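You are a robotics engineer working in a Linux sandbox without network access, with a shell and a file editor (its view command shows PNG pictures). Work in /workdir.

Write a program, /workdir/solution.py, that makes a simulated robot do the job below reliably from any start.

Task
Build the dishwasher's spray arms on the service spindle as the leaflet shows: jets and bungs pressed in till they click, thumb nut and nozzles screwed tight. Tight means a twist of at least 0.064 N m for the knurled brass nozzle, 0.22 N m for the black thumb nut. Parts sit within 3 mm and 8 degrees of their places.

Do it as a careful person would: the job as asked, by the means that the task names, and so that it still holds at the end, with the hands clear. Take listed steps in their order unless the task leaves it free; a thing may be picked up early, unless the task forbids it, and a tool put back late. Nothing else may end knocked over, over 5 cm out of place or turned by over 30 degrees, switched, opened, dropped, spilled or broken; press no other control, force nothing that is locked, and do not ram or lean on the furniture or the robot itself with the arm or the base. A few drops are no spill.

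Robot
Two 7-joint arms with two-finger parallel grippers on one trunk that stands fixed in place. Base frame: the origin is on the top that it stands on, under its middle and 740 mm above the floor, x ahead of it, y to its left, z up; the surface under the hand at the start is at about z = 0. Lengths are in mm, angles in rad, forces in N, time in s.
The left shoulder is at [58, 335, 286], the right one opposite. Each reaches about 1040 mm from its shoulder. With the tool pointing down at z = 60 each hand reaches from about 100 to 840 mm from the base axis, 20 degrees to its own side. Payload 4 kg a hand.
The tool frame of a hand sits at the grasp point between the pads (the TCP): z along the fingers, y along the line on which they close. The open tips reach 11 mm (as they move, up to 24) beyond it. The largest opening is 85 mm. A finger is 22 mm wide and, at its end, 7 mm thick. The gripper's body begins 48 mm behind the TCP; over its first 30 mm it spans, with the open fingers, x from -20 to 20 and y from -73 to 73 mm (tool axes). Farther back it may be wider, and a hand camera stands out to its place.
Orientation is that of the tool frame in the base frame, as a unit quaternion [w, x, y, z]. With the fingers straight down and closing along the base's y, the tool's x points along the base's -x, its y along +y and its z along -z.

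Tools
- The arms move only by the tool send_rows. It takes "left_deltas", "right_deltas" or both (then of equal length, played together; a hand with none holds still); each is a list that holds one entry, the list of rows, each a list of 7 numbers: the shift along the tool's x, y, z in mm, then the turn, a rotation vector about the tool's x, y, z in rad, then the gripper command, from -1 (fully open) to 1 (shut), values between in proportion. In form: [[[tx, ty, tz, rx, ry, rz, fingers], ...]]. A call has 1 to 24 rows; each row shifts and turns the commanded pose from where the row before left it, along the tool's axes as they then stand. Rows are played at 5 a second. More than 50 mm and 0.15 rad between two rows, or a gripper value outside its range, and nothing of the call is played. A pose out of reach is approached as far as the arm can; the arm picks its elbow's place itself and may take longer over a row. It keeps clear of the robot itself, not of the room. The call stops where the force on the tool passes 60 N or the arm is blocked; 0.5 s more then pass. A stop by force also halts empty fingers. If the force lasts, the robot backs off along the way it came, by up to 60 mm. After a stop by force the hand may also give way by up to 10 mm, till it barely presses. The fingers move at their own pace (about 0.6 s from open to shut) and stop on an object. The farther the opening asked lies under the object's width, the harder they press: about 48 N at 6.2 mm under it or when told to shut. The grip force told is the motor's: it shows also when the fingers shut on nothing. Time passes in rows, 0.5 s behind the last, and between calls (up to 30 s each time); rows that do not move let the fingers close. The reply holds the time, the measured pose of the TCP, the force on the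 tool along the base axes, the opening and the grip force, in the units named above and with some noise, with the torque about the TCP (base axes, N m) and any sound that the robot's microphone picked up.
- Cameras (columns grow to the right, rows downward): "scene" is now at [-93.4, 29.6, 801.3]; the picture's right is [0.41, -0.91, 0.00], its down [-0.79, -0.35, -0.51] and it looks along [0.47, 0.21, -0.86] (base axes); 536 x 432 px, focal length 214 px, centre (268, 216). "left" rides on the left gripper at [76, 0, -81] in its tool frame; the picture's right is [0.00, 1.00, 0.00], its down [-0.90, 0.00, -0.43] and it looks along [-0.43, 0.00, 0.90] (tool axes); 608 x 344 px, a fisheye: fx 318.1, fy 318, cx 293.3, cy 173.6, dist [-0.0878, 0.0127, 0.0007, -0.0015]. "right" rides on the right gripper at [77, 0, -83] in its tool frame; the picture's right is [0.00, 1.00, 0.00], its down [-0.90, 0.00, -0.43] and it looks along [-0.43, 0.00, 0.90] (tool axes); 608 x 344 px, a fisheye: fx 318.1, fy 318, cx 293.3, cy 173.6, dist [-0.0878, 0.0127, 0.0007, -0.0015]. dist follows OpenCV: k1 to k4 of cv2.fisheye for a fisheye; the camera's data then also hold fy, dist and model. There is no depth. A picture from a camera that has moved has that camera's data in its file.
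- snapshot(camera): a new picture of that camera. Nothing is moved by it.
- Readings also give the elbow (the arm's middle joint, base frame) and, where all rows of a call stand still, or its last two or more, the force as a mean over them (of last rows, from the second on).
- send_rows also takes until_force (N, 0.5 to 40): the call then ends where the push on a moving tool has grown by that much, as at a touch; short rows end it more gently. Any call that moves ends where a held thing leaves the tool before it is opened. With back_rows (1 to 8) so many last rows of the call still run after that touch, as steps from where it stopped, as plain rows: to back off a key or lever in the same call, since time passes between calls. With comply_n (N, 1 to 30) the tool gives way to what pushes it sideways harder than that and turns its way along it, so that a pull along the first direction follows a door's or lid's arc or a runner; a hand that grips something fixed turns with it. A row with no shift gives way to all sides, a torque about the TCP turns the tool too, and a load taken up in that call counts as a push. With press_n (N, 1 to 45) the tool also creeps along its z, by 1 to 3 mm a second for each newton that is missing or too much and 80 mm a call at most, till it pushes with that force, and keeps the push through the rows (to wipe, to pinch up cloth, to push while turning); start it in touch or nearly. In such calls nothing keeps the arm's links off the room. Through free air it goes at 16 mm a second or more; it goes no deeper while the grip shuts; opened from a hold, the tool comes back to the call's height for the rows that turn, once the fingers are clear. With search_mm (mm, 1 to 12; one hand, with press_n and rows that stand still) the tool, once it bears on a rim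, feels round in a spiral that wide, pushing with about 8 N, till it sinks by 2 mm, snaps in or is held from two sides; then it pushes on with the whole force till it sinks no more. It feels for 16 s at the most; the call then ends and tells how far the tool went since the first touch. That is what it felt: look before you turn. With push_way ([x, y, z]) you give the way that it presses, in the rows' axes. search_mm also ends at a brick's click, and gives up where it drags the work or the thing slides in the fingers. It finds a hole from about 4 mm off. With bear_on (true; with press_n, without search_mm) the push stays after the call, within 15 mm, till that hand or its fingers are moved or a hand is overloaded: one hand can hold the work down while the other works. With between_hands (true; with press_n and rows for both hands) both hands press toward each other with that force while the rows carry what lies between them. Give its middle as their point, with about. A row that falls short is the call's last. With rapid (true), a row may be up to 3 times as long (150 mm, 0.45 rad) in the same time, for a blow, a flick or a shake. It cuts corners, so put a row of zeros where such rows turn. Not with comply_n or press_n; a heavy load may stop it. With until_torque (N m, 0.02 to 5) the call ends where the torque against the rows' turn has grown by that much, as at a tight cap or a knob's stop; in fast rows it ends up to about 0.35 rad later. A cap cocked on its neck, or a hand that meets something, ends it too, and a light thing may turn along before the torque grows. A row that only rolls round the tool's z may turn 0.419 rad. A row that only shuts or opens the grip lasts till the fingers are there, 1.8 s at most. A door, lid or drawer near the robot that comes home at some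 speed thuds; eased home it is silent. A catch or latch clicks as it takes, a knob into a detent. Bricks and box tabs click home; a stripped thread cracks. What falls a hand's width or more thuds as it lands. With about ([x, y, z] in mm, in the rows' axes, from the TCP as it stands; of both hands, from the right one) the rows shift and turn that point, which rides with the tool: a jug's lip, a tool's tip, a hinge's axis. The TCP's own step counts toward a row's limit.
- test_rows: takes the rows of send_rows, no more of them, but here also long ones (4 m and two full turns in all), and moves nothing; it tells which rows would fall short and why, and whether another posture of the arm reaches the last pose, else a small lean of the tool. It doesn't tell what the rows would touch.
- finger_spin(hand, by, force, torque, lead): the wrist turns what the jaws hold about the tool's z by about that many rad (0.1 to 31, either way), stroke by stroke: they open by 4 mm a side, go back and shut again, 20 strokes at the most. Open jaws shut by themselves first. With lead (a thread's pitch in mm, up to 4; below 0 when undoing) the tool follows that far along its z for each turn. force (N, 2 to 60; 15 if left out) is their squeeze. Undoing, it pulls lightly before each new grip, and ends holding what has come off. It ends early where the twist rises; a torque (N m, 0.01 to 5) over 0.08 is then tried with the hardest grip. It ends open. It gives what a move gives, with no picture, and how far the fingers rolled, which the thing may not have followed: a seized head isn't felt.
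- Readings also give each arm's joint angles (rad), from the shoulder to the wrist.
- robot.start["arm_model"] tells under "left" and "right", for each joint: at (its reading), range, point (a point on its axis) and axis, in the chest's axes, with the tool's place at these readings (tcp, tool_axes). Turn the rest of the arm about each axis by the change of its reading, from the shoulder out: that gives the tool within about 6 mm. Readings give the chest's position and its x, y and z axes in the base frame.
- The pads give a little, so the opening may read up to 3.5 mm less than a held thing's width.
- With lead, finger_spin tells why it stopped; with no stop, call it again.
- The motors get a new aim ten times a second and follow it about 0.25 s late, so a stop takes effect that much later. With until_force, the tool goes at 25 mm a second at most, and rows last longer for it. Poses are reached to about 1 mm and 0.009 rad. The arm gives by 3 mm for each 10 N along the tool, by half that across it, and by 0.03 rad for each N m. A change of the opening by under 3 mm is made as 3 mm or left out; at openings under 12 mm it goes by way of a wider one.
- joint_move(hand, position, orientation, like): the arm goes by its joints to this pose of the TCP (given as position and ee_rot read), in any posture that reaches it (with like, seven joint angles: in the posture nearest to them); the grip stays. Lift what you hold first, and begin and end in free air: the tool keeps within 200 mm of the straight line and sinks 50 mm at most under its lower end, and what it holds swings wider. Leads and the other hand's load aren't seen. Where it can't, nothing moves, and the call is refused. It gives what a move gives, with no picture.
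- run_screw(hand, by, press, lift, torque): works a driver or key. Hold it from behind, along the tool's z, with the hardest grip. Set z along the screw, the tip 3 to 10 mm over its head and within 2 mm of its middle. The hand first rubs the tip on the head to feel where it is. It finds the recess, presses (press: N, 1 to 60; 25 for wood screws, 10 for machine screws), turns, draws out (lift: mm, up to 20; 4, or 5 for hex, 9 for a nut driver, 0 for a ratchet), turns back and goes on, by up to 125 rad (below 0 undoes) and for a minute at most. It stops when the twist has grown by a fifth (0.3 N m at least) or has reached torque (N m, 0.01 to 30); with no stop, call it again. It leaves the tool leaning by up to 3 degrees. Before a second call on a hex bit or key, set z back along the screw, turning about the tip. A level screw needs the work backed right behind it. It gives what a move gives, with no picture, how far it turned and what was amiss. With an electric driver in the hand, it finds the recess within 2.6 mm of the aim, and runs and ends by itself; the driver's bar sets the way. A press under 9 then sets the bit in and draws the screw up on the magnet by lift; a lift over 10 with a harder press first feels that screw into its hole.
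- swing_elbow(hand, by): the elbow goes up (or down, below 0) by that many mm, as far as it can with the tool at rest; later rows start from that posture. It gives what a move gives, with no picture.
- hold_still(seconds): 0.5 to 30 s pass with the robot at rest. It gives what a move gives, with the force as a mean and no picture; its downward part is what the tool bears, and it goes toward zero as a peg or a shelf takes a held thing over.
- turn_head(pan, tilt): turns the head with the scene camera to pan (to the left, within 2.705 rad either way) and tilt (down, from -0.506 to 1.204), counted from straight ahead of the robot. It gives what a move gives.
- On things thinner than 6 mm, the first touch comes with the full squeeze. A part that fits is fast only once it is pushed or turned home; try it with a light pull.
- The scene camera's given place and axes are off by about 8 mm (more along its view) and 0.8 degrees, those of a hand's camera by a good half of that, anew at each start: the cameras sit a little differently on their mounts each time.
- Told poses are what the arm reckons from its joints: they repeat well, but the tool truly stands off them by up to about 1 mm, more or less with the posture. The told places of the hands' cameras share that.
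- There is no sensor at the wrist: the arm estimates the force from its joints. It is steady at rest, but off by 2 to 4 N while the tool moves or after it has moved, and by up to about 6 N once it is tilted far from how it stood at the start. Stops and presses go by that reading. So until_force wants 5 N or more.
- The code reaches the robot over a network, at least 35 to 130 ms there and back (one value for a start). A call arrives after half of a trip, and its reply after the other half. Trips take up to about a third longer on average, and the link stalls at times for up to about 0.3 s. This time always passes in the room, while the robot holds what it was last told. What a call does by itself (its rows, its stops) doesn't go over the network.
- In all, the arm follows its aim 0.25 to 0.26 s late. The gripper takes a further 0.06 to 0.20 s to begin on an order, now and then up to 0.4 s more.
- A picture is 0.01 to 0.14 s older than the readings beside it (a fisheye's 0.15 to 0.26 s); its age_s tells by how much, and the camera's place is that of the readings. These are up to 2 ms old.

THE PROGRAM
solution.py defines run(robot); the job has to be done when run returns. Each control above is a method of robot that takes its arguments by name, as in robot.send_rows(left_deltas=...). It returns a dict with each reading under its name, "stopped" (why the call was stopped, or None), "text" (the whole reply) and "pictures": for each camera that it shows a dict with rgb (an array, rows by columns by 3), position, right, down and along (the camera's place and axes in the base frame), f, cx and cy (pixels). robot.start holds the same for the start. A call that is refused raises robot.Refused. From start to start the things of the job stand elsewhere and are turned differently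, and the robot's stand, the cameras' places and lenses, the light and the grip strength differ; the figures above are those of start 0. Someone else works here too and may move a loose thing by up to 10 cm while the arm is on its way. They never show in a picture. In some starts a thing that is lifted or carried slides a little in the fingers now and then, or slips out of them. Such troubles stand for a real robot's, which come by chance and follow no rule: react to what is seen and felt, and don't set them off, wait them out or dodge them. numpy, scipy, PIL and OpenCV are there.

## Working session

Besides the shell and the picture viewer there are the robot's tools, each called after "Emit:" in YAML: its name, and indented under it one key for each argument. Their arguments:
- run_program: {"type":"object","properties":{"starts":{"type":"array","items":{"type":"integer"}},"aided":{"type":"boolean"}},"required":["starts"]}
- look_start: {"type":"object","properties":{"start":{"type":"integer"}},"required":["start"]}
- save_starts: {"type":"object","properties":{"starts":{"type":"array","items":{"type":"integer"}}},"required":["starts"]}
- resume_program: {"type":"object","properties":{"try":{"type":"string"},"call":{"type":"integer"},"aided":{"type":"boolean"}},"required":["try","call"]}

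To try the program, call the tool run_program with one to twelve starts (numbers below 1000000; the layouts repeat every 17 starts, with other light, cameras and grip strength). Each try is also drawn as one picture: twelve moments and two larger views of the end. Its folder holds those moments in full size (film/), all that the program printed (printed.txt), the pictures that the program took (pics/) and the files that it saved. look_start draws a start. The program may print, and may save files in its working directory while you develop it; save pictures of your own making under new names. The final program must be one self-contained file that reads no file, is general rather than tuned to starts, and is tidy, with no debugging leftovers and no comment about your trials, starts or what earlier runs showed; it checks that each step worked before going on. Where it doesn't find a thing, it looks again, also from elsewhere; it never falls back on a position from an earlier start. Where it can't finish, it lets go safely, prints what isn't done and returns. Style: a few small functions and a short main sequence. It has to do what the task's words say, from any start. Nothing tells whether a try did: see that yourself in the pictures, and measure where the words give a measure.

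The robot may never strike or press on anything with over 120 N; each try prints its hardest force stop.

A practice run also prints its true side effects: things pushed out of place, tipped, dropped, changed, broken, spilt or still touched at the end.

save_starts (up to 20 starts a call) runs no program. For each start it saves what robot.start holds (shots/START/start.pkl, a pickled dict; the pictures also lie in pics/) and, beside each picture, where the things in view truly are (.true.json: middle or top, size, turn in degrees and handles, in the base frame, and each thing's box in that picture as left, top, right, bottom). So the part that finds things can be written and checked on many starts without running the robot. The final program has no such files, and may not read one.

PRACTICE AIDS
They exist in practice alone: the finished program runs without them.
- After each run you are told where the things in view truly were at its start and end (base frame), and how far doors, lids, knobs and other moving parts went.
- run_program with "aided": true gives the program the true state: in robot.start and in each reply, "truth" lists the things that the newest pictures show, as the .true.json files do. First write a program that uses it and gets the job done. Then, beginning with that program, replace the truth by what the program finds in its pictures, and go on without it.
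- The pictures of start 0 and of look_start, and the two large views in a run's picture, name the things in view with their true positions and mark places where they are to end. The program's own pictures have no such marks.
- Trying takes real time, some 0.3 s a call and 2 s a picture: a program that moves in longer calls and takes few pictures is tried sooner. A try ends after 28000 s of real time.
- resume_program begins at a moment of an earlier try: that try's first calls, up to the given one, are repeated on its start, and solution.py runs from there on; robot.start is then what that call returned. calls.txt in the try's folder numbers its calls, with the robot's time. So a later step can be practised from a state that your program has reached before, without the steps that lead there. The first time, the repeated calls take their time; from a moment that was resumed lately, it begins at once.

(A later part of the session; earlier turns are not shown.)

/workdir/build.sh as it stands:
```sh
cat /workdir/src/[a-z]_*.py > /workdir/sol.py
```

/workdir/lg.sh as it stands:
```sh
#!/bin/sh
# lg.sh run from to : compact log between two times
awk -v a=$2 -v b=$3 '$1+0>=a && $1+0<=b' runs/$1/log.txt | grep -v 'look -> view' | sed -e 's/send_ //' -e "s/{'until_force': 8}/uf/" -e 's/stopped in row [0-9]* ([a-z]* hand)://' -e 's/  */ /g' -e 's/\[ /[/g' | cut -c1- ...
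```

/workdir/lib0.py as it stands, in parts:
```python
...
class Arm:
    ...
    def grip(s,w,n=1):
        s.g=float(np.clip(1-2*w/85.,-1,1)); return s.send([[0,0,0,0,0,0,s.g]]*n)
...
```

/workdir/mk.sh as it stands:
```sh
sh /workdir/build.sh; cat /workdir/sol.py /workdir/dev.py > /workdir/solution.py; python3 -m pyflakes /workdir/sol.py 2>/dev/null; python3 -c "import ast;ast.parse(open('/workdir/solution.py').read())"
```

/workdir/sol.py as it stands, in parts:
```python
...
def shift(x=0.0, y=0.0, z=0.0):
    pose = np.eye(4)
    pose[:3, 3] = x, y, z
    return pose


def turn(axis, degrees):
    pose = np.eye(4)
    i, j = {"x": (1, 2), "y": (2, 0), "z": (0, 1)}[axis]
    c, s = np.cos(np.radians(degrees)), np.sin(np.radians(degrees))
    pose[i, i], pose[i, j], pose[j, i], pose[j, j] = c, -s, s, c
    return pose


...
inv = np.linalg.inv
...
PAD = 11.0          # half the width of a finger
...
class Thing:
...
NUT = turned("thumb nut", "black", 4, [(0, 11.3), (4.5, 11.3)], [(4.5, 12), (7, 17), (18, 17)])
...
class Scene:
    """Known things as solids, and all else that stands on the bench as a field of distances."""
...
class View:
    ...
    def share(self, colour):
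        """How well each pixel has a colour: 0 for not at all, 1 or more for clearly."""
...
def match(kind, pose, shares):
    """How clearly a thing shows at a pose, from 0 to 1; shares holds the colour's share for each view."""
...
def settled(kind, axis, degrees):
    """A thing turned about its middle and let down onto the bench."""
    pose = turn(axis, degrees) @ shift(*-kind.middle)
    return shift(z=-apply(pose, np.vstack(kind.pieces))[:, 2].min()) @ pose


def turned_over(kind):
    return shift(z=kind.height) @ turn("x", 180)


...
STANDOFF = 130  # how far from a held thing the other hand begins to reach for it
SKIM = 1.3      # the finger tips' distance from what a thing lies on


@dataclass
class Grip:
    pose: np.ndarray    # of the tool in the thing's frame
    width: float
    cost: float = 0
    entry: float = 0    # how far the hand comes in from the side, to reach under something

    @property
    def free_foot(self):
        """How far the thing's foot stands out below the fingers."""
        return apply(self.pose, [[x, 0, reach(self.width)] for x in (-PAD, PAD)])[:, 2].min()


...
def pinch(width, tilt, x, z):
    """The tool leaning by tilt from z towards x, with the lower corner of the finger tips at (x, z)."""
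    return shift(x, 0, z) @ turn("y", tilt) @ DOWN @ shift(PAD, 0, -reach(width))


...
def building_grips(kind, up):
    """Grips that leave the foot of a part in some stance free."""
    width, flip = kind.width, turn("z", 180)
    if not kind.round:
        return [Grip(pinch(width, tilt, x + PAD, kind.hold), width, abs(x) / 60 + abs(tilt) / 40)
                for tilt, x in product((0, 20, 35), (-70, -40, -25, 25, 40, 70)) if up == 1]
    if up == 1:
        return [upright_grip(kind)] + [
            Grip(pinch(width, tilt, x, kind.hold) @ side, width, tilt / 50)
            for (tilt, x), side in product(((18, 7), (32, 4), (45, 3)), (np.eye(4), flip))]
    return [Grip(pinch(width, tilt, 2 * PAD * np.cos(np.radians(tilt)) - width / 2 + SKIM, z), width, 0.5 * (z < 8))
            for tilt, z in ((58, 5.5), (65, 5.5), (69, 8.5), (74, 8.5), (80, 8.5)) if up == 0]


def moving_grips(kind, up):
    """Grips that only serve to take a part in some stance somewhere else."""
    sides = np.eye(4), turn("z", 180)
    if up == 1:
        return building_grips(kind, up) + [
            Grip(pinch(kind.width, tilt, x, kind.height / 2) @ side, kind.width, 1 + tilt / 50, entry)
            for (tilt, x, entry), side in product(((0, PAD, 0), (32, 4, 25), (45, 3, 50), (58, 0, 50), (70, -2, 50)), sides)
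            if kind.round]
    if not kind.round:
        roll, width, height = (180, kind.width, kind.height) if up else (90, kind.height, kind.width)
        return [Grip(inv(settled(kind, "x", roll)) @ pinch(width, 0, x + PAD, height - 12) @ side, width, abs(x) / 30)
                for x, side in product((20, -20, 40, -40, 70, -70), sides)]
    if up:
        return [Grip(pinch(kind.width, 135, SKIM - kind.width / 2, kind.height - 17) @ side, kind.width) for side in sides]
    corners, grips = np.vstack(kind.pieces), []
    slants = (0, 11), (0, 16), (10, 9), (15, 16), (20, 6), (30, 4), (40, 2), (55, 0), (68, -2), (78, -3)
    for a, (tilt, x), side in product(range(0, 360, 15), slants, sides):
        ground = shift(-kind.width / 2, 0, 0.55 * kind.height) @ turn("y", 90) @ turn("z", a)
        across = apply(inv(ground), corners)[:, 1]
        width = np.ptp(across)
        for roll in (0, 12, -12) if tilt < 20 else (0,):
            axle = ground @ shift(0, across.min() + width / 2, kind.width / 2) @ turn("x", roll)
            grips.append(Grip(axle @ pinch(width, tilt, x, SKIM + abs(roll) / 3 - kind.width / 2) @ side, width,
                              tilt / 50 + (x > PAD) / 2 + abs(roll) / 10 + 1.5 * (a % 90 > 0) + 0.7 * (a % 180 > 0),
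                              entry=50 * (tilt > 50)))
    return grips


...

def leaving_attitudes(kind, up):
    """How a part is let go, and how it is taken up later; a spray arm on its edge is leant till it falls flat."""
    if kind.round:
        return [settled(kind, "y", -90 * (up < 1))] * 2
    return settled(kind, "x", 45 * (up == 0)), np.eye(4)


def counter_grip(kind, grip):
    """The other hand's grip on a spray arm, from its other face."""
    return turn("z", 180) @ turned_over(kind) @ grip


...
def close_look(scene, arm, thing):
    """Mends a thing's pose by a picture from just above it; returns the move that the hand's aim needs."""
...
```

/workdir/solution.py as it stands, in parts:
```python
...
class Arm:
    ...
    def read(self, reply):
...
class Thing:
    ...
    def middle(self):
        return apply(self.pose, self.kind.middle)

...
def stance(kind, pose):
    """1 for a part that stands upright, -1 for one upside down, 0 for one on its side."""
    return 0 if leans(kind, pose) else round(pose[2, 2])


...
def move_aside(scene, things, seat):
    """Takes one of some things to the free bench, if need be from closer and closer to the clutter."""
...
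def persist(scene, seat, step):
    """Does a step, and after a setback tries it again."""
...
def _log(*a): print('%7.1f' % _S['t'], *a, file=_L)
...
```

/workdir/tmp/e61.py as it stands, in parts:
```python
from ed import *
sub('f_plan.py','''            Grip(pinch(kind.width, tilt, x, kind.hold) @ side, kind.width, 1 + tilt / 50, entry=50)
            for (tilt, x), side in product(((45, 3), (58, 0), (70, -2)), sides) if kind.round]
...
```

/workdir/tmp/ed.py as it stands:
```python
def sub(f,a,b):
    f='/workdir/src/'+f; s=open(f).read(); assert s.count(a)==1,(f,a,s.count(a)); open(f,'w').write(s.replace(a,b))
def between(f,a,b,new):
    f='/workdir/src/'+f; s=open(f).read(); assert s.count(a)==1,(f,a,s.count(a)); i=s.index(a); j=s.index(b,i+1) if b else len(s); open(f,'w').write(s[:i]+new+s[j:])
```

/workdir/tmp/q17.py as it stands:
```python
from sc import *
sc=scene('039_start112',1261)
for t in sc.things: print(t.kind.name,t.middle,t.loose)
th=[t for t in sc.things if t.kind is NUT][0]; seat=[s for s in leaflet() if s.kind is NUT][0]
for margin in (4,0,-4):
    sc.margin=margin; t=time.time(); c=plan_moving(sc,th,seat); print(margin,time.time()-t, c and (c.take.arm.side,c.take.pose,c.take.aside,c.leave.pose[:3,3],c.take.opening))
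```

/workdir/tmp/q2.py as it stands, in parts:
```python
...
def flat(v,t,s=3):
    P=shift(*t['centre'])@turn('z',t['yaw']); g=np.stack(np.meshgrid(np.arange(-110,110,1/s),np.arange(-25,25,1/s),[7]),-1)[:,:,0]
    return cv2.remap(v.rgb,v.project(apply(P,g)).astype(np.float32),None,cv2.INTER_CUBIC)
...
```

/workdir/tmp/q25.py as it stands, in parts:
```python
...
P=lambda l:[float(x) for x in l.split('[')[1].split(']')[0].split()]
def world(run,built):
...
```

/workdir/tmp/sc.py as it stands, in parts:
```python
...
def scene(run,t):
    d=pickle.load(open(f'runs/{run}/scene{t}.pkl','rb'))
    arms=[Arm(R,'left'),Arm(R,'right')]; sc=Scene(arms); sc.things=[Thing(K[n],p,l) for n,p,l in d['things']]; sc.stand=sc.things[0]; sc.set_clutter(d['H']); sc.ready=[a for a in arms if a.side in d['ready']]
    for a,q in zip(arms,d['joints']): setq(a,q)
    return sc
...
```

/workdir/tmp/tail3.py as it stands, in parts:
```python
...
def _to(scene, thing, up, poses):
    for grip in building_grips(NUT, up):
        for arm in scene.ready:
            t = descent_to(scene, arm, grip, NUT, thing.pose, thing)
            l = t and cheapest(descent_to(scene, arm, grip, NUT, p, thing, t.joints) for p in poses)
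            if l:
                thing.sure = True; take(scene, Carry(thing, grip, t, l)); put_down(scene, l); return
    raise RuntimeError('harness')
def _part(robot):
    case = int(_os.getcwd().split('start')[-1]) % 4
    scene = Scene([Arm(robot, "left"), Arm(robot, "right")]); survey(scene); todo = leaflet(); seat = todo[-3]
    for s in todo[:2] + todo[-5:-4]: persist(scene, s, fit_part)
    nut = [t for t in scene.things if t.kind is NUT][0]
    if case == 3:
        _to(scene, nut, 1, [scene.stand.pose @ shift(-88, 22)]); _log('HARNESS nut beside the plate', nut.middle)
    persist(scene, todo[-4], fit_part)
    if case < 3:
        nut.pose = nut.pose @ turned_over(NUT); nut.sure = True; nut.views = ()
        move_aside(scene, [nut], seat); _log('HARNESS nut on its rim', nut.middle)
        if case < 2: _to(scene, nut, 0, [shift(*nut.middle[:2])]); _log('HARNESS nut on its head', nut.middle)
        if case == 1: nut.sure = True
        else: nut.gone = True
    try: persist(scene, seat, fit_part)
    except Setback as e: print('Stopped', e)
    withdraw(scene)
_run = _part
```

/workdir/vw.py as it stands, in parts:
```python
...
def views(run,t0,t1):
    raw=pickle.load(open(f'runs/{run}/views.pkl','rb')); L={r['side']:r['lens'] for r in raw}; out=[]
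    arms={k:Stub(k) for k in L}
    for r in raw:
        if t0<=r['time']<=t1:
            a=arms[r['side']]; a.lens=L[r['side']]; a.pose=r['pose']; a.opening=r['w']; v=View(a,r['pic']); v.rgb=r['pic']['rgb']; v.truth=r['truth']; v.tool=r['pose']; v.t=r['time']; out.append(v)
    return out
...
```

```bash
cd /workdir/tmp && cat > e66.py <<'E'
from ed import *
sub('f_plan.py','''    entry: float = 0    # how far the hand comes in from the side, to reach under something
''','''    entry: float = 0    # how far the hand comes in from the side, to reach under something
    lays: bool = False  # it serves to lay a part down that stands on its head
''')
between('f_plan.py','def moving_grips(','    corners, grips = np.vstack','''def standing_grips(kind, base, heights):
    """Grips from above and from ever lower on a round part that stands on the end with the frame base."""
    slants = (0, PAD, 0), (32, 4, 25), (45, 3, 50), (58, 0, 50), (70, -2, 50)
    return [Grip(base @ pinch(kind.width, tilt, x, z) @ side, kind.width, 2 + tilt / 50, entry)
            for (tilt, x, entry), z, side in product(slants, heights, SIDES)]


def moving_grips(kind, up):
    """Grips that only serve to take a part in some stance somewhere else."""
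    if not kind.round:
        if up == 1:
            return building_grips(kind, up)
        roll, width, height = (180, kind.width, kind.height) if up else (90, kind.height, kind.width)
        return [Grip(inv(settled(kind, "x", roll)) @ pinch(width, 0, x + PAD, height - 12) @ side, width, abs(x) / 30)
                for x, side in product((20, -20, 40, -40, 70, -70), SIDES)]
    if up == 1:
        return building_grips(kind, up) + standing_grips(kind, np.eye(4), [kind.height / 2])
    if up == -1:
        laying = pinch(kind.width, 135, SKIM - kind.width / 2, kind.height - 17)
        return [Grip(laying @ side, kind.width, lays=True) for side in SIDES] + standing_grips(kind, turned_over(kind), [5])
''')
sub('f_plan.py','product(range(0, 360, 15), slants, sides)','product(range(0, 360, 15), slants, SIDES)')
sub('f_plan.py','''    width, flip = kind.width, turn("z", 180)
''','''    width = kind.width
''')
sub('f_plan.py','(45, 3)), (np.eye(4), flip))]','(45, 3)), SIDES)]')
sub('f_plan.py','''SKIM = 1.3      # the finger tips' distance from what a thing lies on
''','''SKIM = 1.3      # the finger tips' distance from what a thing lies on
SIDES = np.eye(4), turn("z", 180)   # the two ways round of a grip
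''')
between('f_plan.py','def leaving_attitudes(','def counter_grip(','''def leaving_attitudes(kind, up, grip):
    """How a part is let go, and how it is taken up later; a spray arm on its edge is leant till it falls flat."""
    if not kind.round:
        return settled(kind, "x", 45 * (up == 0)), np.eye(4)
    if up == 0 or grip.lays:
        return [settled(kind, "y", -90)] * 2
    return np.eye(4) if up == 1 else turned_over(kind), np.eye(4)


''')
sub('f_plan.py','leaving_attitudes(kind, up)\n    options','leaving_attitudes(kind, up, grip)\n    options')
sub('f_plan.py','''def standing_grips(kind, base, heights):
    """Grips from above and from ever lower on a round part that stands on the end with the frame base."""''','''def standing_grips(kind, end, height):
    """Grips from above and from ever farther aside, at a height over the end that a round part stands on."""''')
sub('f_plan.py','''    return [Grip(base @ pinch(kind.width, tilt, x, z) @ side, kind.width, 2 + tilt / 50, entry)
            for (tilt, x, entry), z, side in product(slants, heights, SIDES)]''','''    return [Grip(end @ pinch(kind.width, tilt, x, height) @ side, kind.width, 2 + tilt / 50, entry)
            for (tilt, x, entry), side in product(slants, SIDES)]''')
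sub('f_plan.py','[kind.height / 2])','kind.height / 2)')
sub('f_plan.py','turned_over(kind), [5])','turned_over(kind), 5)')
E
python3 e66.py; cd ..; sh mk.sh; python3 tmp/q17.py | tail -4; cat > tmp/q27.py <<'E'
from q25 import *
import sol
for f in sorted(glob.glob('runs/03[79]_*/log.txt')):
    run=f.split('/')[1]; things,nut,t,L=world(run,0); V=views(run,0,t)
    for l in L.split('\n'):
        if 'close_look -> thumb' in l:
            t=float(l.split()[0]); v=views(run,t-.1,t+.1)[0]; p=np.array(P(l)); moved=np.array([float(x) for x in l.split('moved [')[1].split(']')[0].split()])
            sc=Scene.__new__(Scene); sc.things=world(run,2)[0]; sc.stand=sc.things[0]
            th=Thing(NUT,shift(*(p-moved)[:2]),views=tuple(V) if np.linalg.norm(p-moved-nut)<1 else ()); sol.look=lambda arm:v
            try: r=close_look(sc,None,th); print(run,t,'old',moved[:2],'new',(th.middle-p+moved)[:2].round(1),len(th.views),'%.2f'%match(NUT,th.pose,{v:v.share('black')}))
            except Setback as e: print(run,t,e)
E
python3 tmp/q27.py
```

```text
-4 5.702432155609131 ('right', array([[  0.51,  -0.8 ,   0.32, 321.89],
       [ -0.67,  -0.61,  -0.42,  10.63],
       [  0.53,  -0.  ,  -0.85,  34.44],
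       [  0.  ,   0.  ,   0.  ,   1.  ]]), array([-15.15,  19.89,  -0.  ]), array([266.54,  35.48,  34.44]), np.float64(48.0))
037_start100 1008.4 old [ 1.2 -0.8] new [ 1.4 -0.5] 16 0.92
037_start101 997.8 old [-0.2 -1.2] new [ 0.1 -1.2] 18 0.87
037_start102 856.3 old [-0.7 -0.3] new [-0.6 -0.8] 16 0.85
037_start103 909.2 old [ 0.4 -0.9] new [ 0.5 -0.6] 18 0.86
037_start103 998.7 old [ 0.1 -0.6] new [-0.1 -1.2] 0 0.76
037_start104 928.0 old [-0.5  0.2] new [-0.4 -0.6] 18 0.82
037_start106 885.6 old [-1.  -0.2] new [-0.6 -0.3] 18 0.96
037_start107 802.6 old [-0.6 -0.1] new [-0.9 -0.3] 18 0.79
037_start108 835.6 old [ 0.2 -1.4] new [ 0.1 -0.9] 10 0.87
037_start109 918.2 old [-1.2 -0.5] new [-1.3 -0.3] 18 0.93
037_start110 1020.0 old [-0.5  1.4] new [-0.5  1.2] 18 0.75
039_start112 1165.6 old [0. 0.] new [0. 0.] 18 0.00
039_start113 874.7 old [-1.1  0.9] new [-1.4  1.1] 18 0.75
039_start114 939.2 old [-3.2 -1.2] new [-3.3 -1.1] 18 0.83
039_start115 885.2 old [-0.5  0.2] new [-0.2  0.3] 18 0.91
039_start116 892.2 old [ 1.4 -0.1] new [1.  0.3] 16 0.86
039_start117 1251.3 old [-0.1 -0.9] new [-0.3 -0.9] 16 0.79
039_start118 826.1 old [-1.5 -1.4] new [-1.3 -1.4] 18 0.85
039_start119 969.9 old [-1.3  0.5] new [-1.3  0.2] 16 0.76
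039_start120 850.2 old [-1.5 -2.7] new [-1.2 -2.6] 18 0.88
039_start121 878.2 old [-1.3  0.7] new [-1.3  0.1] 18 0.88
039_start122 778.0 old [-1.2  0.7] new [-1.6  0.7] 18 0.88
039_start123 900.0 old [-0.4 -0.4] new [-0.3 -0.2] 18 0.95
```

```bash
cd /workdir && python3 - <<'E'
s=open('tmp/tail3.py').read()
i=s.index("    if case == 3:"); j=s.index("    try: persist(scene, seat")
s=s[:i]+'''    nut.pose = nut.pose @ turned_over(NUT); nut.sure = True; nut.views = ()
    move_aside(scene, [nut], seat); _log('HARNESS nut on its rim', nut.middle)
    if case != 2:
        _to(scene, nut, 0, [shift(*nut.middle[:2])] if case < 3 else [scene.stand.pose @ shift(-92, y) for y in (40, -40, 50, -50)]); _log('HARNESS nut on its head', nut.middle)
    persist(scene, todo[-4], fit_part)
    if case == 1: nut.sure = True
    else: nut.gone = True
'''+s[j:]
open('tmp/tail3.py','w').write(s)
E
sh mk.sh; cat tmp/tail3.py >> solution.py
```

```text
(no output)
```

Emit:
run_program:
  starts: [112,113,114,119]
  aided: true

```text
start 112: the program crashed; ended at 295 s after 136 calls; force stops 0; side effects: none; picture: runs/042_start112/film.png
truly, at the start (base frame, mm): bearing ring middle [213.0, -276.0, 5.0], turned -83.0 degrees; grey wash arm middle [249.0, -30.0, 11.0], turned -91.0 degrees; spacer sleeve middle [424.0, -205.0, 15.0], turned -96.0 degrees; steel rinse arm middle [341.0, -326.0, 7.0], turned 88.0 degrees; blue jet middle [427.0, 22.0, 16.0], turned 5.0 degrees; blue jet middle [371.0, 71.0, 16.0], turned 74.0 degrees; blue jet middle [318.0, 145.0, 8.0], turned 94.0 degrees; blue jet middle [306.0, -15.0, 8.0], turned 84.0 degrees; blue jet middle [427.0, 91.0, 16.0], turned 27.0 degrees; blue jet middle [132.0, 199.0, 8.0], turned -103.0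 degrees; red bung middle [190.0, -2.0, 11.0], turned 175.0 degrees; red bung middle [408.0, 365.0, 11.0], turned 77.0 degrees; knurled brass nozzle middle [191.0, -123.0, 10.0], turned 70.0 degrees; knurled brass nozzle middle [510.0, 82.0, 10.0], turned 102.0 degrees; black thumb nut middle [504.0, -44.0, 9.0], turned 8.0 degrees; spray arm leaflet middle [650.0, -28.0, 133.0], turned -93.0 degrees
truly, at the end (base frame, mm): bearing ring middle [390.0, -30.0, 33.0], turned 3.0 degrees; grey wash arm middle [390.0, -30.0, 48.0], turned -90.0 degrees; spacer sleeve middle [390.0, -30.0, 74.0], turned -126.0 degrees; steel rinse arm middle [341.0, -326.0, 7.0], turned 88.0 degrees; blue jet middle [427.0, 22.0, 16.0], turned 5.0 degrees; blue jet middle [371.0, 71.0, 16.0], turned 74.0 degrees; blue jet middle [318.0, 145.0, 8.0], turned 94.0 degrees; blue jet middle [306.0, -15.0, 8.0], turned 84.0 degrees; blue jet middle [427.0, 91.0, 16.0], turned 27.0 degrees; blue jet middle [132.0, 199.0, 8.0], turned -103.0 degrees; red bung middle [190.0, -2.0, 11.0], turned 175.0 degrees; red bung middle [408.0, 365.0, 11.0], turned 77.0 degrees; knurled brass nozzle middle [191.0, -123.0, 10.0], turned 70.0 degrees; knurled brass nozzle middle [510.0, 82.0, 10.0], turned 102.0 degrees; black thumb nut middle [239.0, 59.0, 9.0], turned 75.0 degrees; spray arm leaflet middle [650.0, -28.0, 133.0], turned -93.0 degrees
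124 setback: the bearing ring does not lie as it did
time 295, cpu 37
Traceback (most recent call last):
  File "solution.py", line 1821, in run
    try: _run(_Proxy(robot))
         ~~~~^^^^^^^^^^^^^^^
  File "solution.py", line 1843, in _part
    _to(scene, nut, 0, [shift(*nut.middle[:2])] if case < 3 else [scene.stand.pose @ shift(-92, y) for y in (40, -40, 50, -50)]); _log('HARNESS nut on its head', nut.middle)
    ~~~^^^^^^^^^^^^^^^^^^^^^^^^^^^^^^^^^^^^^^^^^^^^^^^^^^^^^^^^^^^^^^^^^^^^^^^^^^^^^^^^^^^^^^^^^^^^^^^^^^^^^^^^^^^^^^^^^^^^^^^^^
  File "solution.py", line 1834, in _to
    raise RuntimeError('harness')
RuntimeError: harness

start 113: the program crashed; ended at 246 s after 116 calls; force stops 0; side effects: none; picture: runs/042_start113/film.png
truly, at the start (base frame, mm): bearing ring middle [273.0, -221.0, 5.0], turned 125.0 degrees; grey wash arm middle [216.0, 33.0, 11.0], turned 124.0 degrees; spacer sleeve middle [365.0, -152.0, 15.0], turned 20.0 degrees; steel rinse arm middle [488.0, -262.0, 7.0], turned -36.0 degrees; blue jet middle [195.0, 219.0, 8.0], turned -22.0 degrees; blue jet middle [241.0, 225.0, 8.0], turned -170.0 degrees; blue jet middle [464.0, 354.0, 8.0], turned -125.0 degrees; blue jet middle [309.0, 241.0, 8.0], turned -43.0 degrees; blue jet middle [422.0, 82.0, 16.0], turned -158.0 degrees; blue jet middle [383.0, -24.0, 16.0], turned 37.0 degrees; red bung middle [518.0, 196.0, 11.0], turned -175.0 degrees; red bung middle [513.0, 151.0, 11.0], turned 83.0 degrees; knurled brass nozzle middle [376.0, 118.0, 18.0], turned -22.0 degrees; knurled brass nozzle middle [195.0, -225.0, 10.0], turned 37.0 degrees; black thumb nut middle [517.0, 87.0, 9.0], turned 134.0 degrees; short divider middle [335.0, -418.0,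 36.0], turned 0.0 degrees
truly, at the end (base frame, mm): bearing ring middle [389.0, 70.0, 33.0], turned -177.0 degrees; grey wash arm middle [390.0, 70.0, 48.0], turned 90.0 degrees; spacer sleeve middle [390.0, 71.0, 74.0], turned 44.0 degrees; steel rinse arm middle [488.0, -262.0, 7.0], turned -36.0 degrees; blue jet middle [195.0, 219.0, 8.0], turned -22.0 degrees; blue jet middle [241.0, 225.0, 8.0], turned -170.0 degrees; blue jet middle [464.0, 354.0, 8.0], turned -125.0 degrees; blue jet middle [309.0, 241.0, 8.0], turned -43.0 degrees; blue jet middle [422.0, 82.0, 16.0], turned -158.0 degrees; blue jet middle [383.0, -24.0, 16.0], turned 37.0 degrees; red bung middle [518.0, 196.0, 11.0], turned -175.0 degrees; red bung middle [513.0, 151.0, 11.0], turned 83.0 degrees; knurled brass nozzle middle [376.0, 118.0, 18.0], turned -22.0 degrees; knurled brass nozzle middle [195.0, -225.0, 10.0], turned 37.0 degrees; black thumb nut middle [268.0, 39.0, 9.0], turned 147.0 degrees; spray arm leaflet middle [659.0, 62.0, 133.0], turned -90.0 degrees
time 246, cpu 34
Traceback (most recent call last):
  File "solution.py", line 1821, in run
    try: _run(_Proxy(robot))
         ~~~~^^^^^^^^^^^^^^^
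  File "solution.py", line 1843, in _part
    _to(scene, nut, 0, [shift(*nut.middle[:2])] if case < 3 else [scene.stand.pose @ shift(-92, y) for y in (40, -40, 50, -50)]); _log('HARNESS nut on its head', nut.middle)
    ~~~^^^^^^^^^^^^^^^^^^^^^^^^^^^^^^^^^^^^^^^^^^^^^^^^^^^^^^^^^^^^^^^^^^^^^^^^^^^^^^^^^^^^^^^^^^^^^^^^^^^^^^^^^^^^^^^^^^^^^^^^^
  File "solution.py", line 1834, in _to
    raise RuntimeError('harness')
RuntimeError: harness

start 114: the program ran to its end; ended at 544 s after 183 calls; force stops 0; side effects: none; picture: runs/042_start114/film.png
truly, at the start (base frame, mm): bearing ring middle [145.0, 49.0, 5.0], turned -57.0 degrees; grey wash arm middle [282.0, 16.0, 11.0], turned 94.0 degrees; spacer sleeve middle [174.0, -63.0, 15.0], turned -6.0 degrees; steel rinse arm middle [371.0, -222.0, 7.0], turned 152.0 degrees; blue jet middle [205.0, 382.0, 8.0], turned 60.0 degrees; blue jet middle [509.0, 258.0, 8.0], turned -106.0 degrees; blue jet middle [471.0, 193.0, 16.0], turned -64.0 degrees; blue jet middle [176.0, 212.0, 8.0], turned 44.0 degrees; blue jet middle [224.0, 216.0, 8.0], turned -179.0 degrees; blue jet middle [424.0, 257.0, 8.0], turned -73.0 degrees; red bung middle [499.0, 55.0, 11.0], turned 38.0 degrees; red bung middle [339.0, 465.0, 11.0], turned 69.0 degrees; knurled brass nozzle middle [395.0, -3.0, 18.0], turned 107.0 degrees; knurled brass nozzle middle [454.0, 104.0, 18.0], turned 68.0 degrees; black thumb nut middle [119.0, -117.0, 9.0], turned 27.0 degrees; spray arm leaflet middle [645.0, -24.0, 133.0], turned -85.0 degrees
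truly, at the end (base frame, mm): bearing ring middle [390.0, 70.0, 33.0], turned -34.0 degrees; grey wash arm middle [390.0, 70.0, 48.0], turned 90.0 degrees; spacer sleeve middle [391.0, 70.0, 74.0], turned 35.0 degrees; steel rinse arm middle [390.0, 70.0, 96.0], turned -180.0 degrees; blue jet middle [205.0, 382.0, 8.0], turned 60.0 degrees; blue jet middle [509.0, 258.0, 8.0], turned -106.0 degrees; blue jet middle [471.0, 193.0, 16.0], turned -64.0 degrees; blue jet middle [176.0, 212.0, 8.0], turned 44.0 degrees; blue jet middle [224.0, 216.0, 8.0], turned -179.0 degrees; blue jet middle [424.0, 257.0, 8.0], turned -73.0 degrees; red bung middle [499.0, 55.0, 11.0], turned 38.0 degrees; red bung middle [339.0, 465.0, 11.0], turned 69.0 degrees; knurled brass nozzle middle [395.0, -3.0, 18.0], turned 107.0 degrees; knurled brass nozzle middle [454.0, 104.0, 18.0], turned 68.0 degrees; black thumb nut middle [390.0, 70.0, 112.0], turned -106.0 degrees; small blue beaker rack middle [312.0, -720.0, 57.0], turned -90.0 degrees
time 544, cpu 34

start 119: the program crashed; ended at 237 s after 113 calls; force stops 0; side effects: none; picture: runs/042_start119/film.png
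truly, at the start (base frame, mm): bearing ring middle [505.0, -30.0, 5.0], turned 156.0 degrees; grey wash arm middle [245.0, 311.0, 11.0], turned -92.0 degrees; spacer sleeve middle [319.0, 129.0, 15.0], turned 95.0 degrees; steel rinse arm middle [293.0, 27.0, 7.0], turned -21.0 degrees; blue jet middle [306.0, 262.0, 8.0], turned 116.0 degrees; blue jet middle [325.0, 358.0, 8.0], turned 77.0 degrees; blue jet middle [249.0, 657.0, 8.0], turned -9.0 degrees; blue jet middle [515.0, 487.0, 8.0], turned -127.0 degrees; blue jet middle [445.0, 602.0, 8.0], turned 141.0 degrees; blue jet middle [444.0, 381.0, 16.0], turned -174.0 degrees; red bung middle [473.0, 541.0, 11.0], turned -35.0 degrees; red bung middle [156.0, 381.0, 11.0], turned 125.0 degrees; knurled brass nozzle middle [304.0, 189.0, 10.0], turned 9.0 degrees; knurled brass nozzle middle [406.0, 280.0, 18.0], turned -176.0 degrees; black thumb nut middle [182.0, 153.0, 9.0], turned -86.0 degrees; short divider middle [335.0, -168.0, 36.0], turned 0.0 degrees
truly, at the end (base frame, mm): bearing ring middle [390.0, 320.0, 33.0], turned -136.0 degrees; grey wash arm middle [390.0, 320.0, 48.0], turned -90.0 degrees; spacer sleeve middle [390.0, 320.0, 74.0], turned 37.0 degrees; steel rinse arm middle [293.0, 27.0, 7.0], turned -21.0 degrees; blue jet middle [306.0, 262.0, 8.0], turned 116.0 degrees; blue jet middle [325.0, 358.0, 8.0], turned 77.0 degrees; blue jet middle [249.0, 657.0, 8.0], turned -9.0 degrees; blue jet middle [515.0, 487.0, 8.0], turned -127.0 degrees; blue jet middle [444.0, 381.0, 16.0], turned -174.0 degrees; red bung middle [473.0, 541.0, 11.0], turned -35.0 degrees; red bung middle [156.0, 381.0, 11.0], turned 125.0 degrees; knurled brass nozzle middle [304.0, 189.0, 10.0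], turned 9.0 degrees; knurled brass nozzle middle [406.0, 280.0, 18.0], turned -176.0 degrees; black thumb nut middle [184.0, 142.0, 16.0], turned 30.0 degrees; short divider middle [335.0, -168.0, 36.0], turned 0.0 degrees; short divider middle [335.0, -220.0, 36.0], turned 0.0 degrees
time 237, cpu 28
Traceback (most recent call last):
  File "solution.py", line 1821, in run
    try: _run(_Proxy(robot))
         ~~~~^^^^^^^^^^^^^^^
  File "solution.py", line 1843, in _part
    _to(scene, nut, 0, [shift(*nut.middle[:2])] if case < 3 else [scene.stand.pose @ shift(-92, y) for y in (40, -40, 50, -50)]); _log('HARNESS nut on its head', nut.middle)
    ~~~^^^^^^^^^^^^^^^^^^^^^^^^^^^^^^^^^^^^^^^^^^^^^^^^^^^^^^^^^^^^^^^^^^^^^^^^^^^^^^^^^^^^^^^^^^^^^^^^^^^^^^^^^^^^^^^^^^^^^^^^^
  File "solution.py", line 1834, in _to
    raise RuntimeError('harness')
RuntimeError: harness
```

```bash
cd /workdir && python3 - <<'E'
s=open('tmp/tail3.py').read()
s=s.replace("for grip in building_grips(NUT, up):","for grip in moving_grips(NUT, -1)[:2]:")
s=s.replace("grip, NUT, p, thing, t.joints)","grip, NUT, p @ turned_over(NUT), thing, t.joints)")
s=s.replace("    move_aside(scene, [nut], seat); _log('HARNESS nut on its rim', nut.middle)\n","    while stance(NUT, nut.pose):\n        nut.sure = True; move_aside(scene, [nut], seat)\n    nut.pose = nut.pose @ turned_over(NUT); _log('HARNESS nut on its rim', nut.middle)\n")
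s=s.replace("if case == 1: nut.sure = True","if case == 1: nut.sure = True; nut.pose = nut.pose @ turned_over(NUT)")
s=s.replace("for y in (40, -40, 50, -50)]","for y in (40, -40, 50, -50, 70, -70)]")
open('tmp/tail3.py','w').write(s)
E
cat tmp/tail3.py; sh mk.sh; cat tmp/tail3.py >> solution.py; ./lg.sh 042_start114 300 544 190 | grep -v "^ *[0-9.]* #"
```

```text
# ======== practice harness ========
import os as _os
def _to(scene, thing, up, poses):
    for grip in moving_grips(NUT, -1)[:2]:
        for arm in scene.ready:
            t = descent_to(scene, arm, grip, NUT, thing.pose, thing)
            l = t and cheapest(descent_to(scene, arm, grip, NUT, p @ turned_over(NUT), thing, t.joints) for p in poses)
            if l:
                thing.sure = True; take(scene, Carry(thing, grip, t, l)); put_down(scene, l); return
    raise RuntimeError('harness')
def _part(robot):
    case = int(_os.getcwd().split('start')[-1]) % 4
    scene = Scene([Arm(robot, "left"), Arm(robot, "right")]); survey(scene); todo = leaflet(); seat = todo[-3]
    for s in todo[:2] + todo[-5:-4]: persist(scene, s, fit_part)
    nut = [t for t in scene.things if t.kind is NUT][0]
    nut.pose = nut.pose @ turned_over(NUT); nut.sure = True; nut.views = ()
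    while stance(NUT, nut.pose):
        nut.sure = True; move_aside(scene, [nut], seat)
    nut.pose = nut.pose @ turned_over(NUT); _log('HARNESS nut on its rim', nut.middle)
    if case != 2:
        _to(scene, nut, 0, [shift(*nut.middle[:2])] if case < 3 else [scene.stand.pose @ shift(-92, y) for y in (40, -40, 50, -50, 70, -70)]); _log('HARNESS nut on its head', nut.middle)
    persist(scene, todo[-4], fit_part)
    if case == 1: nut.sure = True; nut.pose = nut.pose @ turned_over(NUT)
    else: nut.gone = True
    try: persist(scene, seat, fit_part)
    except Setback as e: print('Stopped', e)
    withdraw(scene)
_run = _part
 300.8 seek -> thumb nut [210.8 68.7 17. ] tilt 90 hd 150.5 score 0.82 TRUE err [0.8 -0.3 -0. ] tilt 90 yaw 60 (0.9s)
 300.8 fit_part ('thumb nut', 0, 0)
 300.8 plan_building -> thumb nut [210.8 68.7 17. ] tilt 90 hd 150.5 by right tilt 16/74 grip 0.0 cost 0.7/0.7 spare 14/14 to [395.8 61.5 137.4] (0.8s)
 300.8 take [225.1 60.6 26.6]
 306.9 close_look -> thumb nut [208.9 68.5 17. ] tilt 90 hd 150.0 moved [-1.9 -0.2 -0. ] TRUE err [-1.1 -0.5 -0. ] tilt 90 yaw 60 (0.0s)
 313.8 insert ('thumb nut', 0, 0, array([395.8, 61.5, 137.4]))
 335.4 screw_tight ('thumb nut', 0, 0)
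```

Emit:
run_program:
  starts: [112,113,119,120]
  aided: true

```text
start 112: the program crashed; ended at 228 s after 108 calls; force stops 1, the hardest at 60 N; side effects: none; picture: runs/043_start112/film.png
truly, at the start (base frame, mm): bearing ring middle [213.0, -276.0, 5.0], turned -83.0 degrees; grey wash arm middle [249.0, -30.0, 11.0], turned -91.0 degrees; spacer sleeve middle [424.0, -205.0, 15.0], turned -96.0 degrees; steel rinse arm middle [341.0, -326.0, 7.0], turned 88.0 degrees; blue jet middle [427.0, 22.0, 16.0], turned 5.0 degrees; blue jet middle [371.0, 71.0, 16.0], turned 74.0 degrees; blue jet middle [318.0, 145.0, 8.0], turned 94.0 degrees; blue jet middle [306.0, -15.0, 8.0], turned 84.0 degrees; blue jet middle [427.0, 91.0, 16.0], turned 27.0 degrees; blue jet middle [132.0, 199.0, 8.0], turned -103.0 degrees; red bung middle [190.0, -2.0, 11.0], turned 175.0 degrees; red bung middle [408.0, 365.0, 11.0], turned 77.0 degrees; knurled brass nozzle middle [191.0, -123.0, 10.0], turned 70.0 degrees; knurled brass nozzle middle [510.0, 82.0, 10.0], turned 102.0 degrees; black thumb nut middle [504.0, -44.0, 9.0], turned 8.0 degrees; spray arm leaflet middle [650.0, -28.0, 133.0], turned -93.0 degrees
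truly, at the end (base frame, mm): bearing ring middle [390.0, -30.0, 33.0], turned -6.0 degrees; grey wash arm middle [390.0, -30.0, 48.0], turned -90.0 degrees; spacer sleeve middle [391.0, -30.0, 74.0], turned -127.0 degrees; steel rinse arm middle [341.0, -326.0, 7.0], turned 88.0 degrees; blue jet middle [427.0, 22.0, 16.0], turned 5.0 degrees; blue jet middle [371.0, 71.0, 16.0], turned 74.0 degrees; blue jet middle [318.0, 145.0, 8.0], turned 94.0 degrees; blue jet middle [306.0, -15.0, 8.0], turned 84.0 degrees; blue jet middle [427.0, 91.0, 16.0], turned 27.0 degrees; blue jet middle [132.0, 199.0, 8.0], turned -103.0 degrees; red bung middle [190.0, -2.0, 11.0], turned 175.0 degrees; red bung middle [408.0, 365.0, 11.0], turned 77.0 degrees; knurled brass nozzle middle [191.0, -123.0, 10.0], turned 70.0 degrees; knurled brass nozzle middle [510.0, 82.0, 10.0], turned 102.0 degrees; black thumb nut middle [505.0, -42.0, 9.0], turned 14.0 degrees; spray arm leaflet middle [650.0, -28.0, 133.0], turned -93.0 degrees
time 227, cpu 31
Traceback (most recent call last):
  File "solution.py", line 1821, in run
    try: _run(_Proxy(robot))
         ~~~~^^^^^^^^^^^^^^^
  File "solution.py", line 1842, in _part
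    nut.sure = True; move_aside(scene, [nut], seat)
                     ~~~~~~~~~~^^^^^^^^^^^^^^^^^^^^
  File "solution.py", line 1668, in move_aside
    take(scene, carry)
    ~~~~^^^^^^^^^^^^^^
  File "solution.py", line 1803, in g
    t = time.process_time(); r = f(*a, **k)
                                 ~^^^^^^^^^
  File "solution.py", line 1465, in take
    rise(arm, TRAVEL - scene.leeway(arm, way.top))
    ~~~~^^^^^^^^^^^^^^^^^^^^^^^^^^^^^^^^^^^^^^^^^^
  File "solution.py", line 1433, in rise
    arm.nudge(UP * 12, 6)
    ~~~~~~~~~^^^^^^^^^^^^
  File "solution.py", line 296, in nudge
    return self.glide(shift(*way) @ self.pose, step, **options)
           ~~~~~~~~~~^^^^^^^^^^^^^^^^^^^^^^^^^^^^^^^^^^^^^^^^^^
  File "solution.py", line 290, in glide
    if self.send(rows[i:i + 24], **options)["stopped"]:
       ~~~~~~~~~^^^^^^^^^^^^^^^^^^^^^^^^^^^
  File "solution.py", line 278, in send
    return self.do("send_rows", **{self.side + "_deltas": [rows]}, **options)
           ~~~~~~~^^^^^^^^^^^^^^^^^^^^^^^^^^^^^^^^^^^^^^^^^^^^^^^^^^^^^^^^^^^
  File "solution.py", line 188, in do
    return self.read(getattr(self.robot, control)(**arguments))
           ~~~~~~~~~^^^^^^^^^^^^^^^^^^^^^^^^^^^^^^^^^^^^^^^^^^^
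  File "solution.py", line 183, in read
    raise Setback(f"the {thing.kind.name} slipped")
<run_path>.Setback: the thumb nut slipped

start 113: the program ran to its end; ended at 753 s after 283 calls; force stops 0; side effects: none; picture: runs/043_start113/film.png
truly, at the start (base frame, mm): bearing ring middle [273.0, -221.0, 5.0], turned 125.0 degrees; grey wash arm middle [216.0, 33.0, 11.0], turned 124.0 degrees; spacer sleeve middle [365.0, -152.0, 15.0], turned 20.0 degrees; steel rinse arm middle [488.0, -262.0, 7.0], turned -36.0 degrees; blue jet middle [195.0, 219.0, 8.0], turned -22.0 degrees; blue jet middle [241.0, 225.0, 8.0], turned -170.0 degrees; blue jet middle [464.0, 354.0, 8.0], turned -125.0 degrees; blue jet middle [309.0, 241.0, 8.0], turned -43.0 degrees; blue jet middle [422.0, 82.0, 16.0], turned -158.0 degrees; blue jet middle [383.0, -24.0, 16.0], turned 37.0 degrees; red bung middle [518.0, 196.0, 11.0], turned -175.0 degrees; red bung middle [513.0, 151.0, 11.0], turned 83.0 degrees; knurled brass nozzle middle [376.0, 118.0, 18.0], turned -22.0 degrees; knurled brass nozzle middle [195.0, -225.0, 10.0], turned 37.0 degrees; black thumb nut middle [517.0, 87.0, 9.0], turned 134.0 degrees; short divider middle [335.0, -418.0, 36.0], turned 0.0 degrees
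truly, at the end (base frame, mm): bearing ring middle [389.0, 70.0, 33.0], turned -174.0 degrees; grey wash arm middle [390.0, 70.0, 48.0], turned 90.0 degrees; spacer sleeve middle [390.0, 70.0, 74.0], turned 38.0 degrees; steel rinse arm middle [390.0, 70.0, 96.0], turned 179.0 degrees; blue jet middle [195.0, 219.0, 8.0], turned -22.0 degrees; blue jet middle [383.0, -24.0, 16.0], turned 37.0 degrees; red bung middle [513.0, 151.0, 11.0], turned 83.0 degrees; knurled brass nozzle middle [195.0, -225.0, 10.0], turned 37.0 degrees; black thumb nut middle [390.0, 70.0, 112.0], turned 57.0 degrees; small blue beaker rack middle [312.0, -720.0, 57.0], turned -90.0 degrees; long divider middle [335.0, -522.0, 36.0], turned 0.0 degrees; orange beaker middle [262.0, -925.0, 40.0], turned 0.0 degrees; orange beaker middle [350.0, -925.0, 40.0], turned 0.0 degrees; short divider middle [335.0, -470.0, 36.0], turned 0.0 degrees; hold-down grid middle [475.0, -720.0, 14.0], turned -90.0 degrees; orange beaker middle [438.0, -925.0, 40.0], turned 0.0 degrees
443 setback: the thumb nut is not on its thread
time 752, cpu 46

start 119: the program crashed; ended at 237 s after 114 calls; force stops 0; side effects: none; picture: runs/043_start119/film.png
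truly, at the start (base frame, mm): bearing ring middle [505.0, -30.0, 5.0], turned 156.0 degrees; grey wash arm middle [245.0, 311.0, 11.0], turned -92.0 degrees; spacer sleeve middle [319.0, 129.0, 15.0], turned 95.0 degrees; steel rinse arm middle [293.0, 27.0, 7.0], turned -21.0 degrees; blue jet middle [306.0, 262.0, 8.0], turned 116.0 degrees; blue jet middle [325.0, 358.0, 8.0], turned 77.0 degrees; blue jet middle [249.0, 657.0, 8.0], turned -9.0 degrees; blue jet middle [515.0, 487.0, 8.0], turned -127.0 degrees; blue jet middle [445.0, 602.0, 8.0], turned 141.0 degrees; blue jet middle [444.0, 381.0, 16.0], turned -174.0 degrees; red bung middle [473.0, 541.0, 11.0], turned -35.0 degrees; red bung middle [156.0, 381.0, 11.0], turned 125.0 degrees; knurled brass nozzle middle [304.0, 189.0, 10.0], turned 9.0 degrees; knurled brass nozzle middle [406.0, 280.0, 18.0], turned -176.0 degrees; black thumb nut middle [182.0, 153.0, 9.0], turned -86.0 degrees; short divider middle [335.0, -168.0, 36.0], turned 0.0 degrees
truly, at the end (base frame, mm): bearing ring middle [390.0, 320.0, 33.0], turned -129.0 degrees; grey wash arm middle [390.0, 320.0, 48.0], turned -90.0 degrees; spacer sleeve middle [389.0, 320.0, 74.0], turned 35.0 degrees; steel rinse arm middle [293.0, 27.0, 7.0], turned -21.0 degrees; blue jet middle [306.0, 262.0, 8.0], turned 116.0 degrees; blue jet middle [325.0, 358.0, 8.0], turned 77.0 degrees; blue jet middle [249.0, 657.0, 8.0], turned -9.0 degrees; blue jet middle [515.0, 487.0, 8.0], turned -127.0 degrees; blue jet middle [444.0, 381.0, 16.0], turned -174.0 degrees; red bung middle [473.0, 541.0, 11.0], turned -35.0 degrees; red bung middle [156.0, 381.0, 11.0], turned 125.0 degrees; knurled brass nozzle middle [304.0, 189.0, 10.0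], turned 9.0 degrees; knurled brass nozzle middle [406.0, 280.0, 18.0], turned -176.0 degrees; black thumb nut middle [182.0, 142.0, 17.0], turned 29.0 degrees; short divider middle [335.0, -168.0, 36.0], turned 0.0 degrees; short divider middle [335.0, -220.0, 36.0], turned 0.0 degrees
time 237, cpu 26
Traceback (most recent call last):
  File "solution.py", line 1821, in run
    try: _run(_Proxy(robot))
         ~~~~^^^^^^^^^^^^^^^
  File "solution.py", line 1845, in _part
    _to(scene, nut, 0, [shift(*nut.middle[:2])] if case < 3 else [scene.stand.pose @ shift(-92, y) for y in (40, -40, 50, -50, 70, -70)]); _log('HARNESS nut on its head', nut.middle)
    ~~~^^^^^^^^^^^^^^^^^^^^^^^^^^^^^^^^^^^^^^^^^^^^^^^^^^^^^^^^^^^^^^^^^^^^^^^^^^^^^^^^^^^^^^^^^^^^^^^^^^^^^^^^^^^^^^^^^^^^^^^^^^^^^^^^^^
  File "solution.py", line 1834, in _to
    raise RuntimeError('harness')
RuntimeError: harness

start 120: the program ran to its end; ended at 2803 s after 1116 calls; force stops 0; side effects: none; picture: runs/043_start120/film.png
truly, at the start (base frame, mm): bearing ring middle [395.0, -112.0, 5.0], turned -52.0 degrees; grey wash arm middle [210.0, 134.0, 11.0], turned -86.0 degrees; spacer sleeve middle [279.0, 108.0, 15.0], turned 171.0 degrees; steel rinse arm middle [311.0, -192.0, 7.0], turned 90.0 degrees; blue jet middle [302.0, 234.0, 8.0], turned 123.0 degrees; blue jet middle [273.0, 544.0, 8.0], turned 40.0 degrees; blue jet middle [418.0, 278.0, 16.0], turned -94.0 degrees; blue jet middle [295.0, 331.0, 8.0], turned -122.0 degrees; blue jet middle [441.0, 207.0, 16.0], turned 14.0 degrees; blue jet middle [425.0, 99.0, 16.0], turned 98.0 degrees; red bung middle [384.0, 547.0, 11.0], turned -129.0 degrees; red bung middle [190.0, 375.0, 11.0], turned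 110.0 degrees; knurled brass nozzle middle [422.0, -26.0, 9.0], turned 105.0 degrees; knurled brass nozzle middle [386.0, -223.0, 10.0], turned 164.0 degrees; black thumb nut middle [317.0, -42.0, 9.0], turned 148.0 degrees; spray arm leaflet middle [632.0, 286.0, 133.0], turned -82.0 degrees
truly, at the end (base frame, mm): grey wash arm middle [390.0, 170.0, 48.0], turned -90.0 degrees; steel rinse arm middle [390.0, 170.0, 96.0], turned 0.0 degrees; blue jet middle [273.0, 544.0, 8.0], turned 40.0 degrees; blue jet middle [295.0, 331.0, 8.0], turned -122.0 degrees; blue jet middle [441.0, 207.0, 16.0], turned 14.0 degrees; red bung middle [384.0, 547.0, 11.0], turned -129.0 degrees; red bung middle [190.0, 375.0, 11.0], turned 110.0 degrees; knurled brass nozzle middle [386.0, -223.0, 10.0], turned 164.0 degrees; black thumb nut middle [379.0, 111.0, 68.0], turned -129.0 degrees; orange beaker middle [262.0, -825.0, 40.0], turned 0.0 degrees; small blue beaker rack middle [312.0, -620.0, 57.0], turned -90.0 degrees; orange beaker middle [350.0, -825.0, 40.0], turned 0.0 degrees; orange beaker middle [262.0, -913.0, 40.0], turned 0.0 degrees; orange beaker middle [438.0, -825.0, 40.0], turned 0.0 degrees; orange beaker middle [350.0, -913.0, 40.0], turned 0.0 degrees; orange beaker middle [438.0, -913.0, 40.0], turned 0.0 degrees
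341 setback: the fingers missed the thumb nut
456 setback: the thumb nut is not on its thread
673 setback: no hand gets at the thumb nut
905 setback: no hand gets at the thumb nut
1127 setback: no hand gets at the thumb nut
1368 setback: no hand gets at the thumb nut
1629 setback: no hand gets at the thumb nut
1843 setback: a thumb nut is not to be found
2060 setback: no hand gets at the thumb nut
2310 setback: no hand gets at the thumb nut
2550 setback: no hand gets at the thumb nut
2794 setback: a thumb nut is not to be found
Stopped a thumb nut is not to be found
time 2803, cpu 304
```

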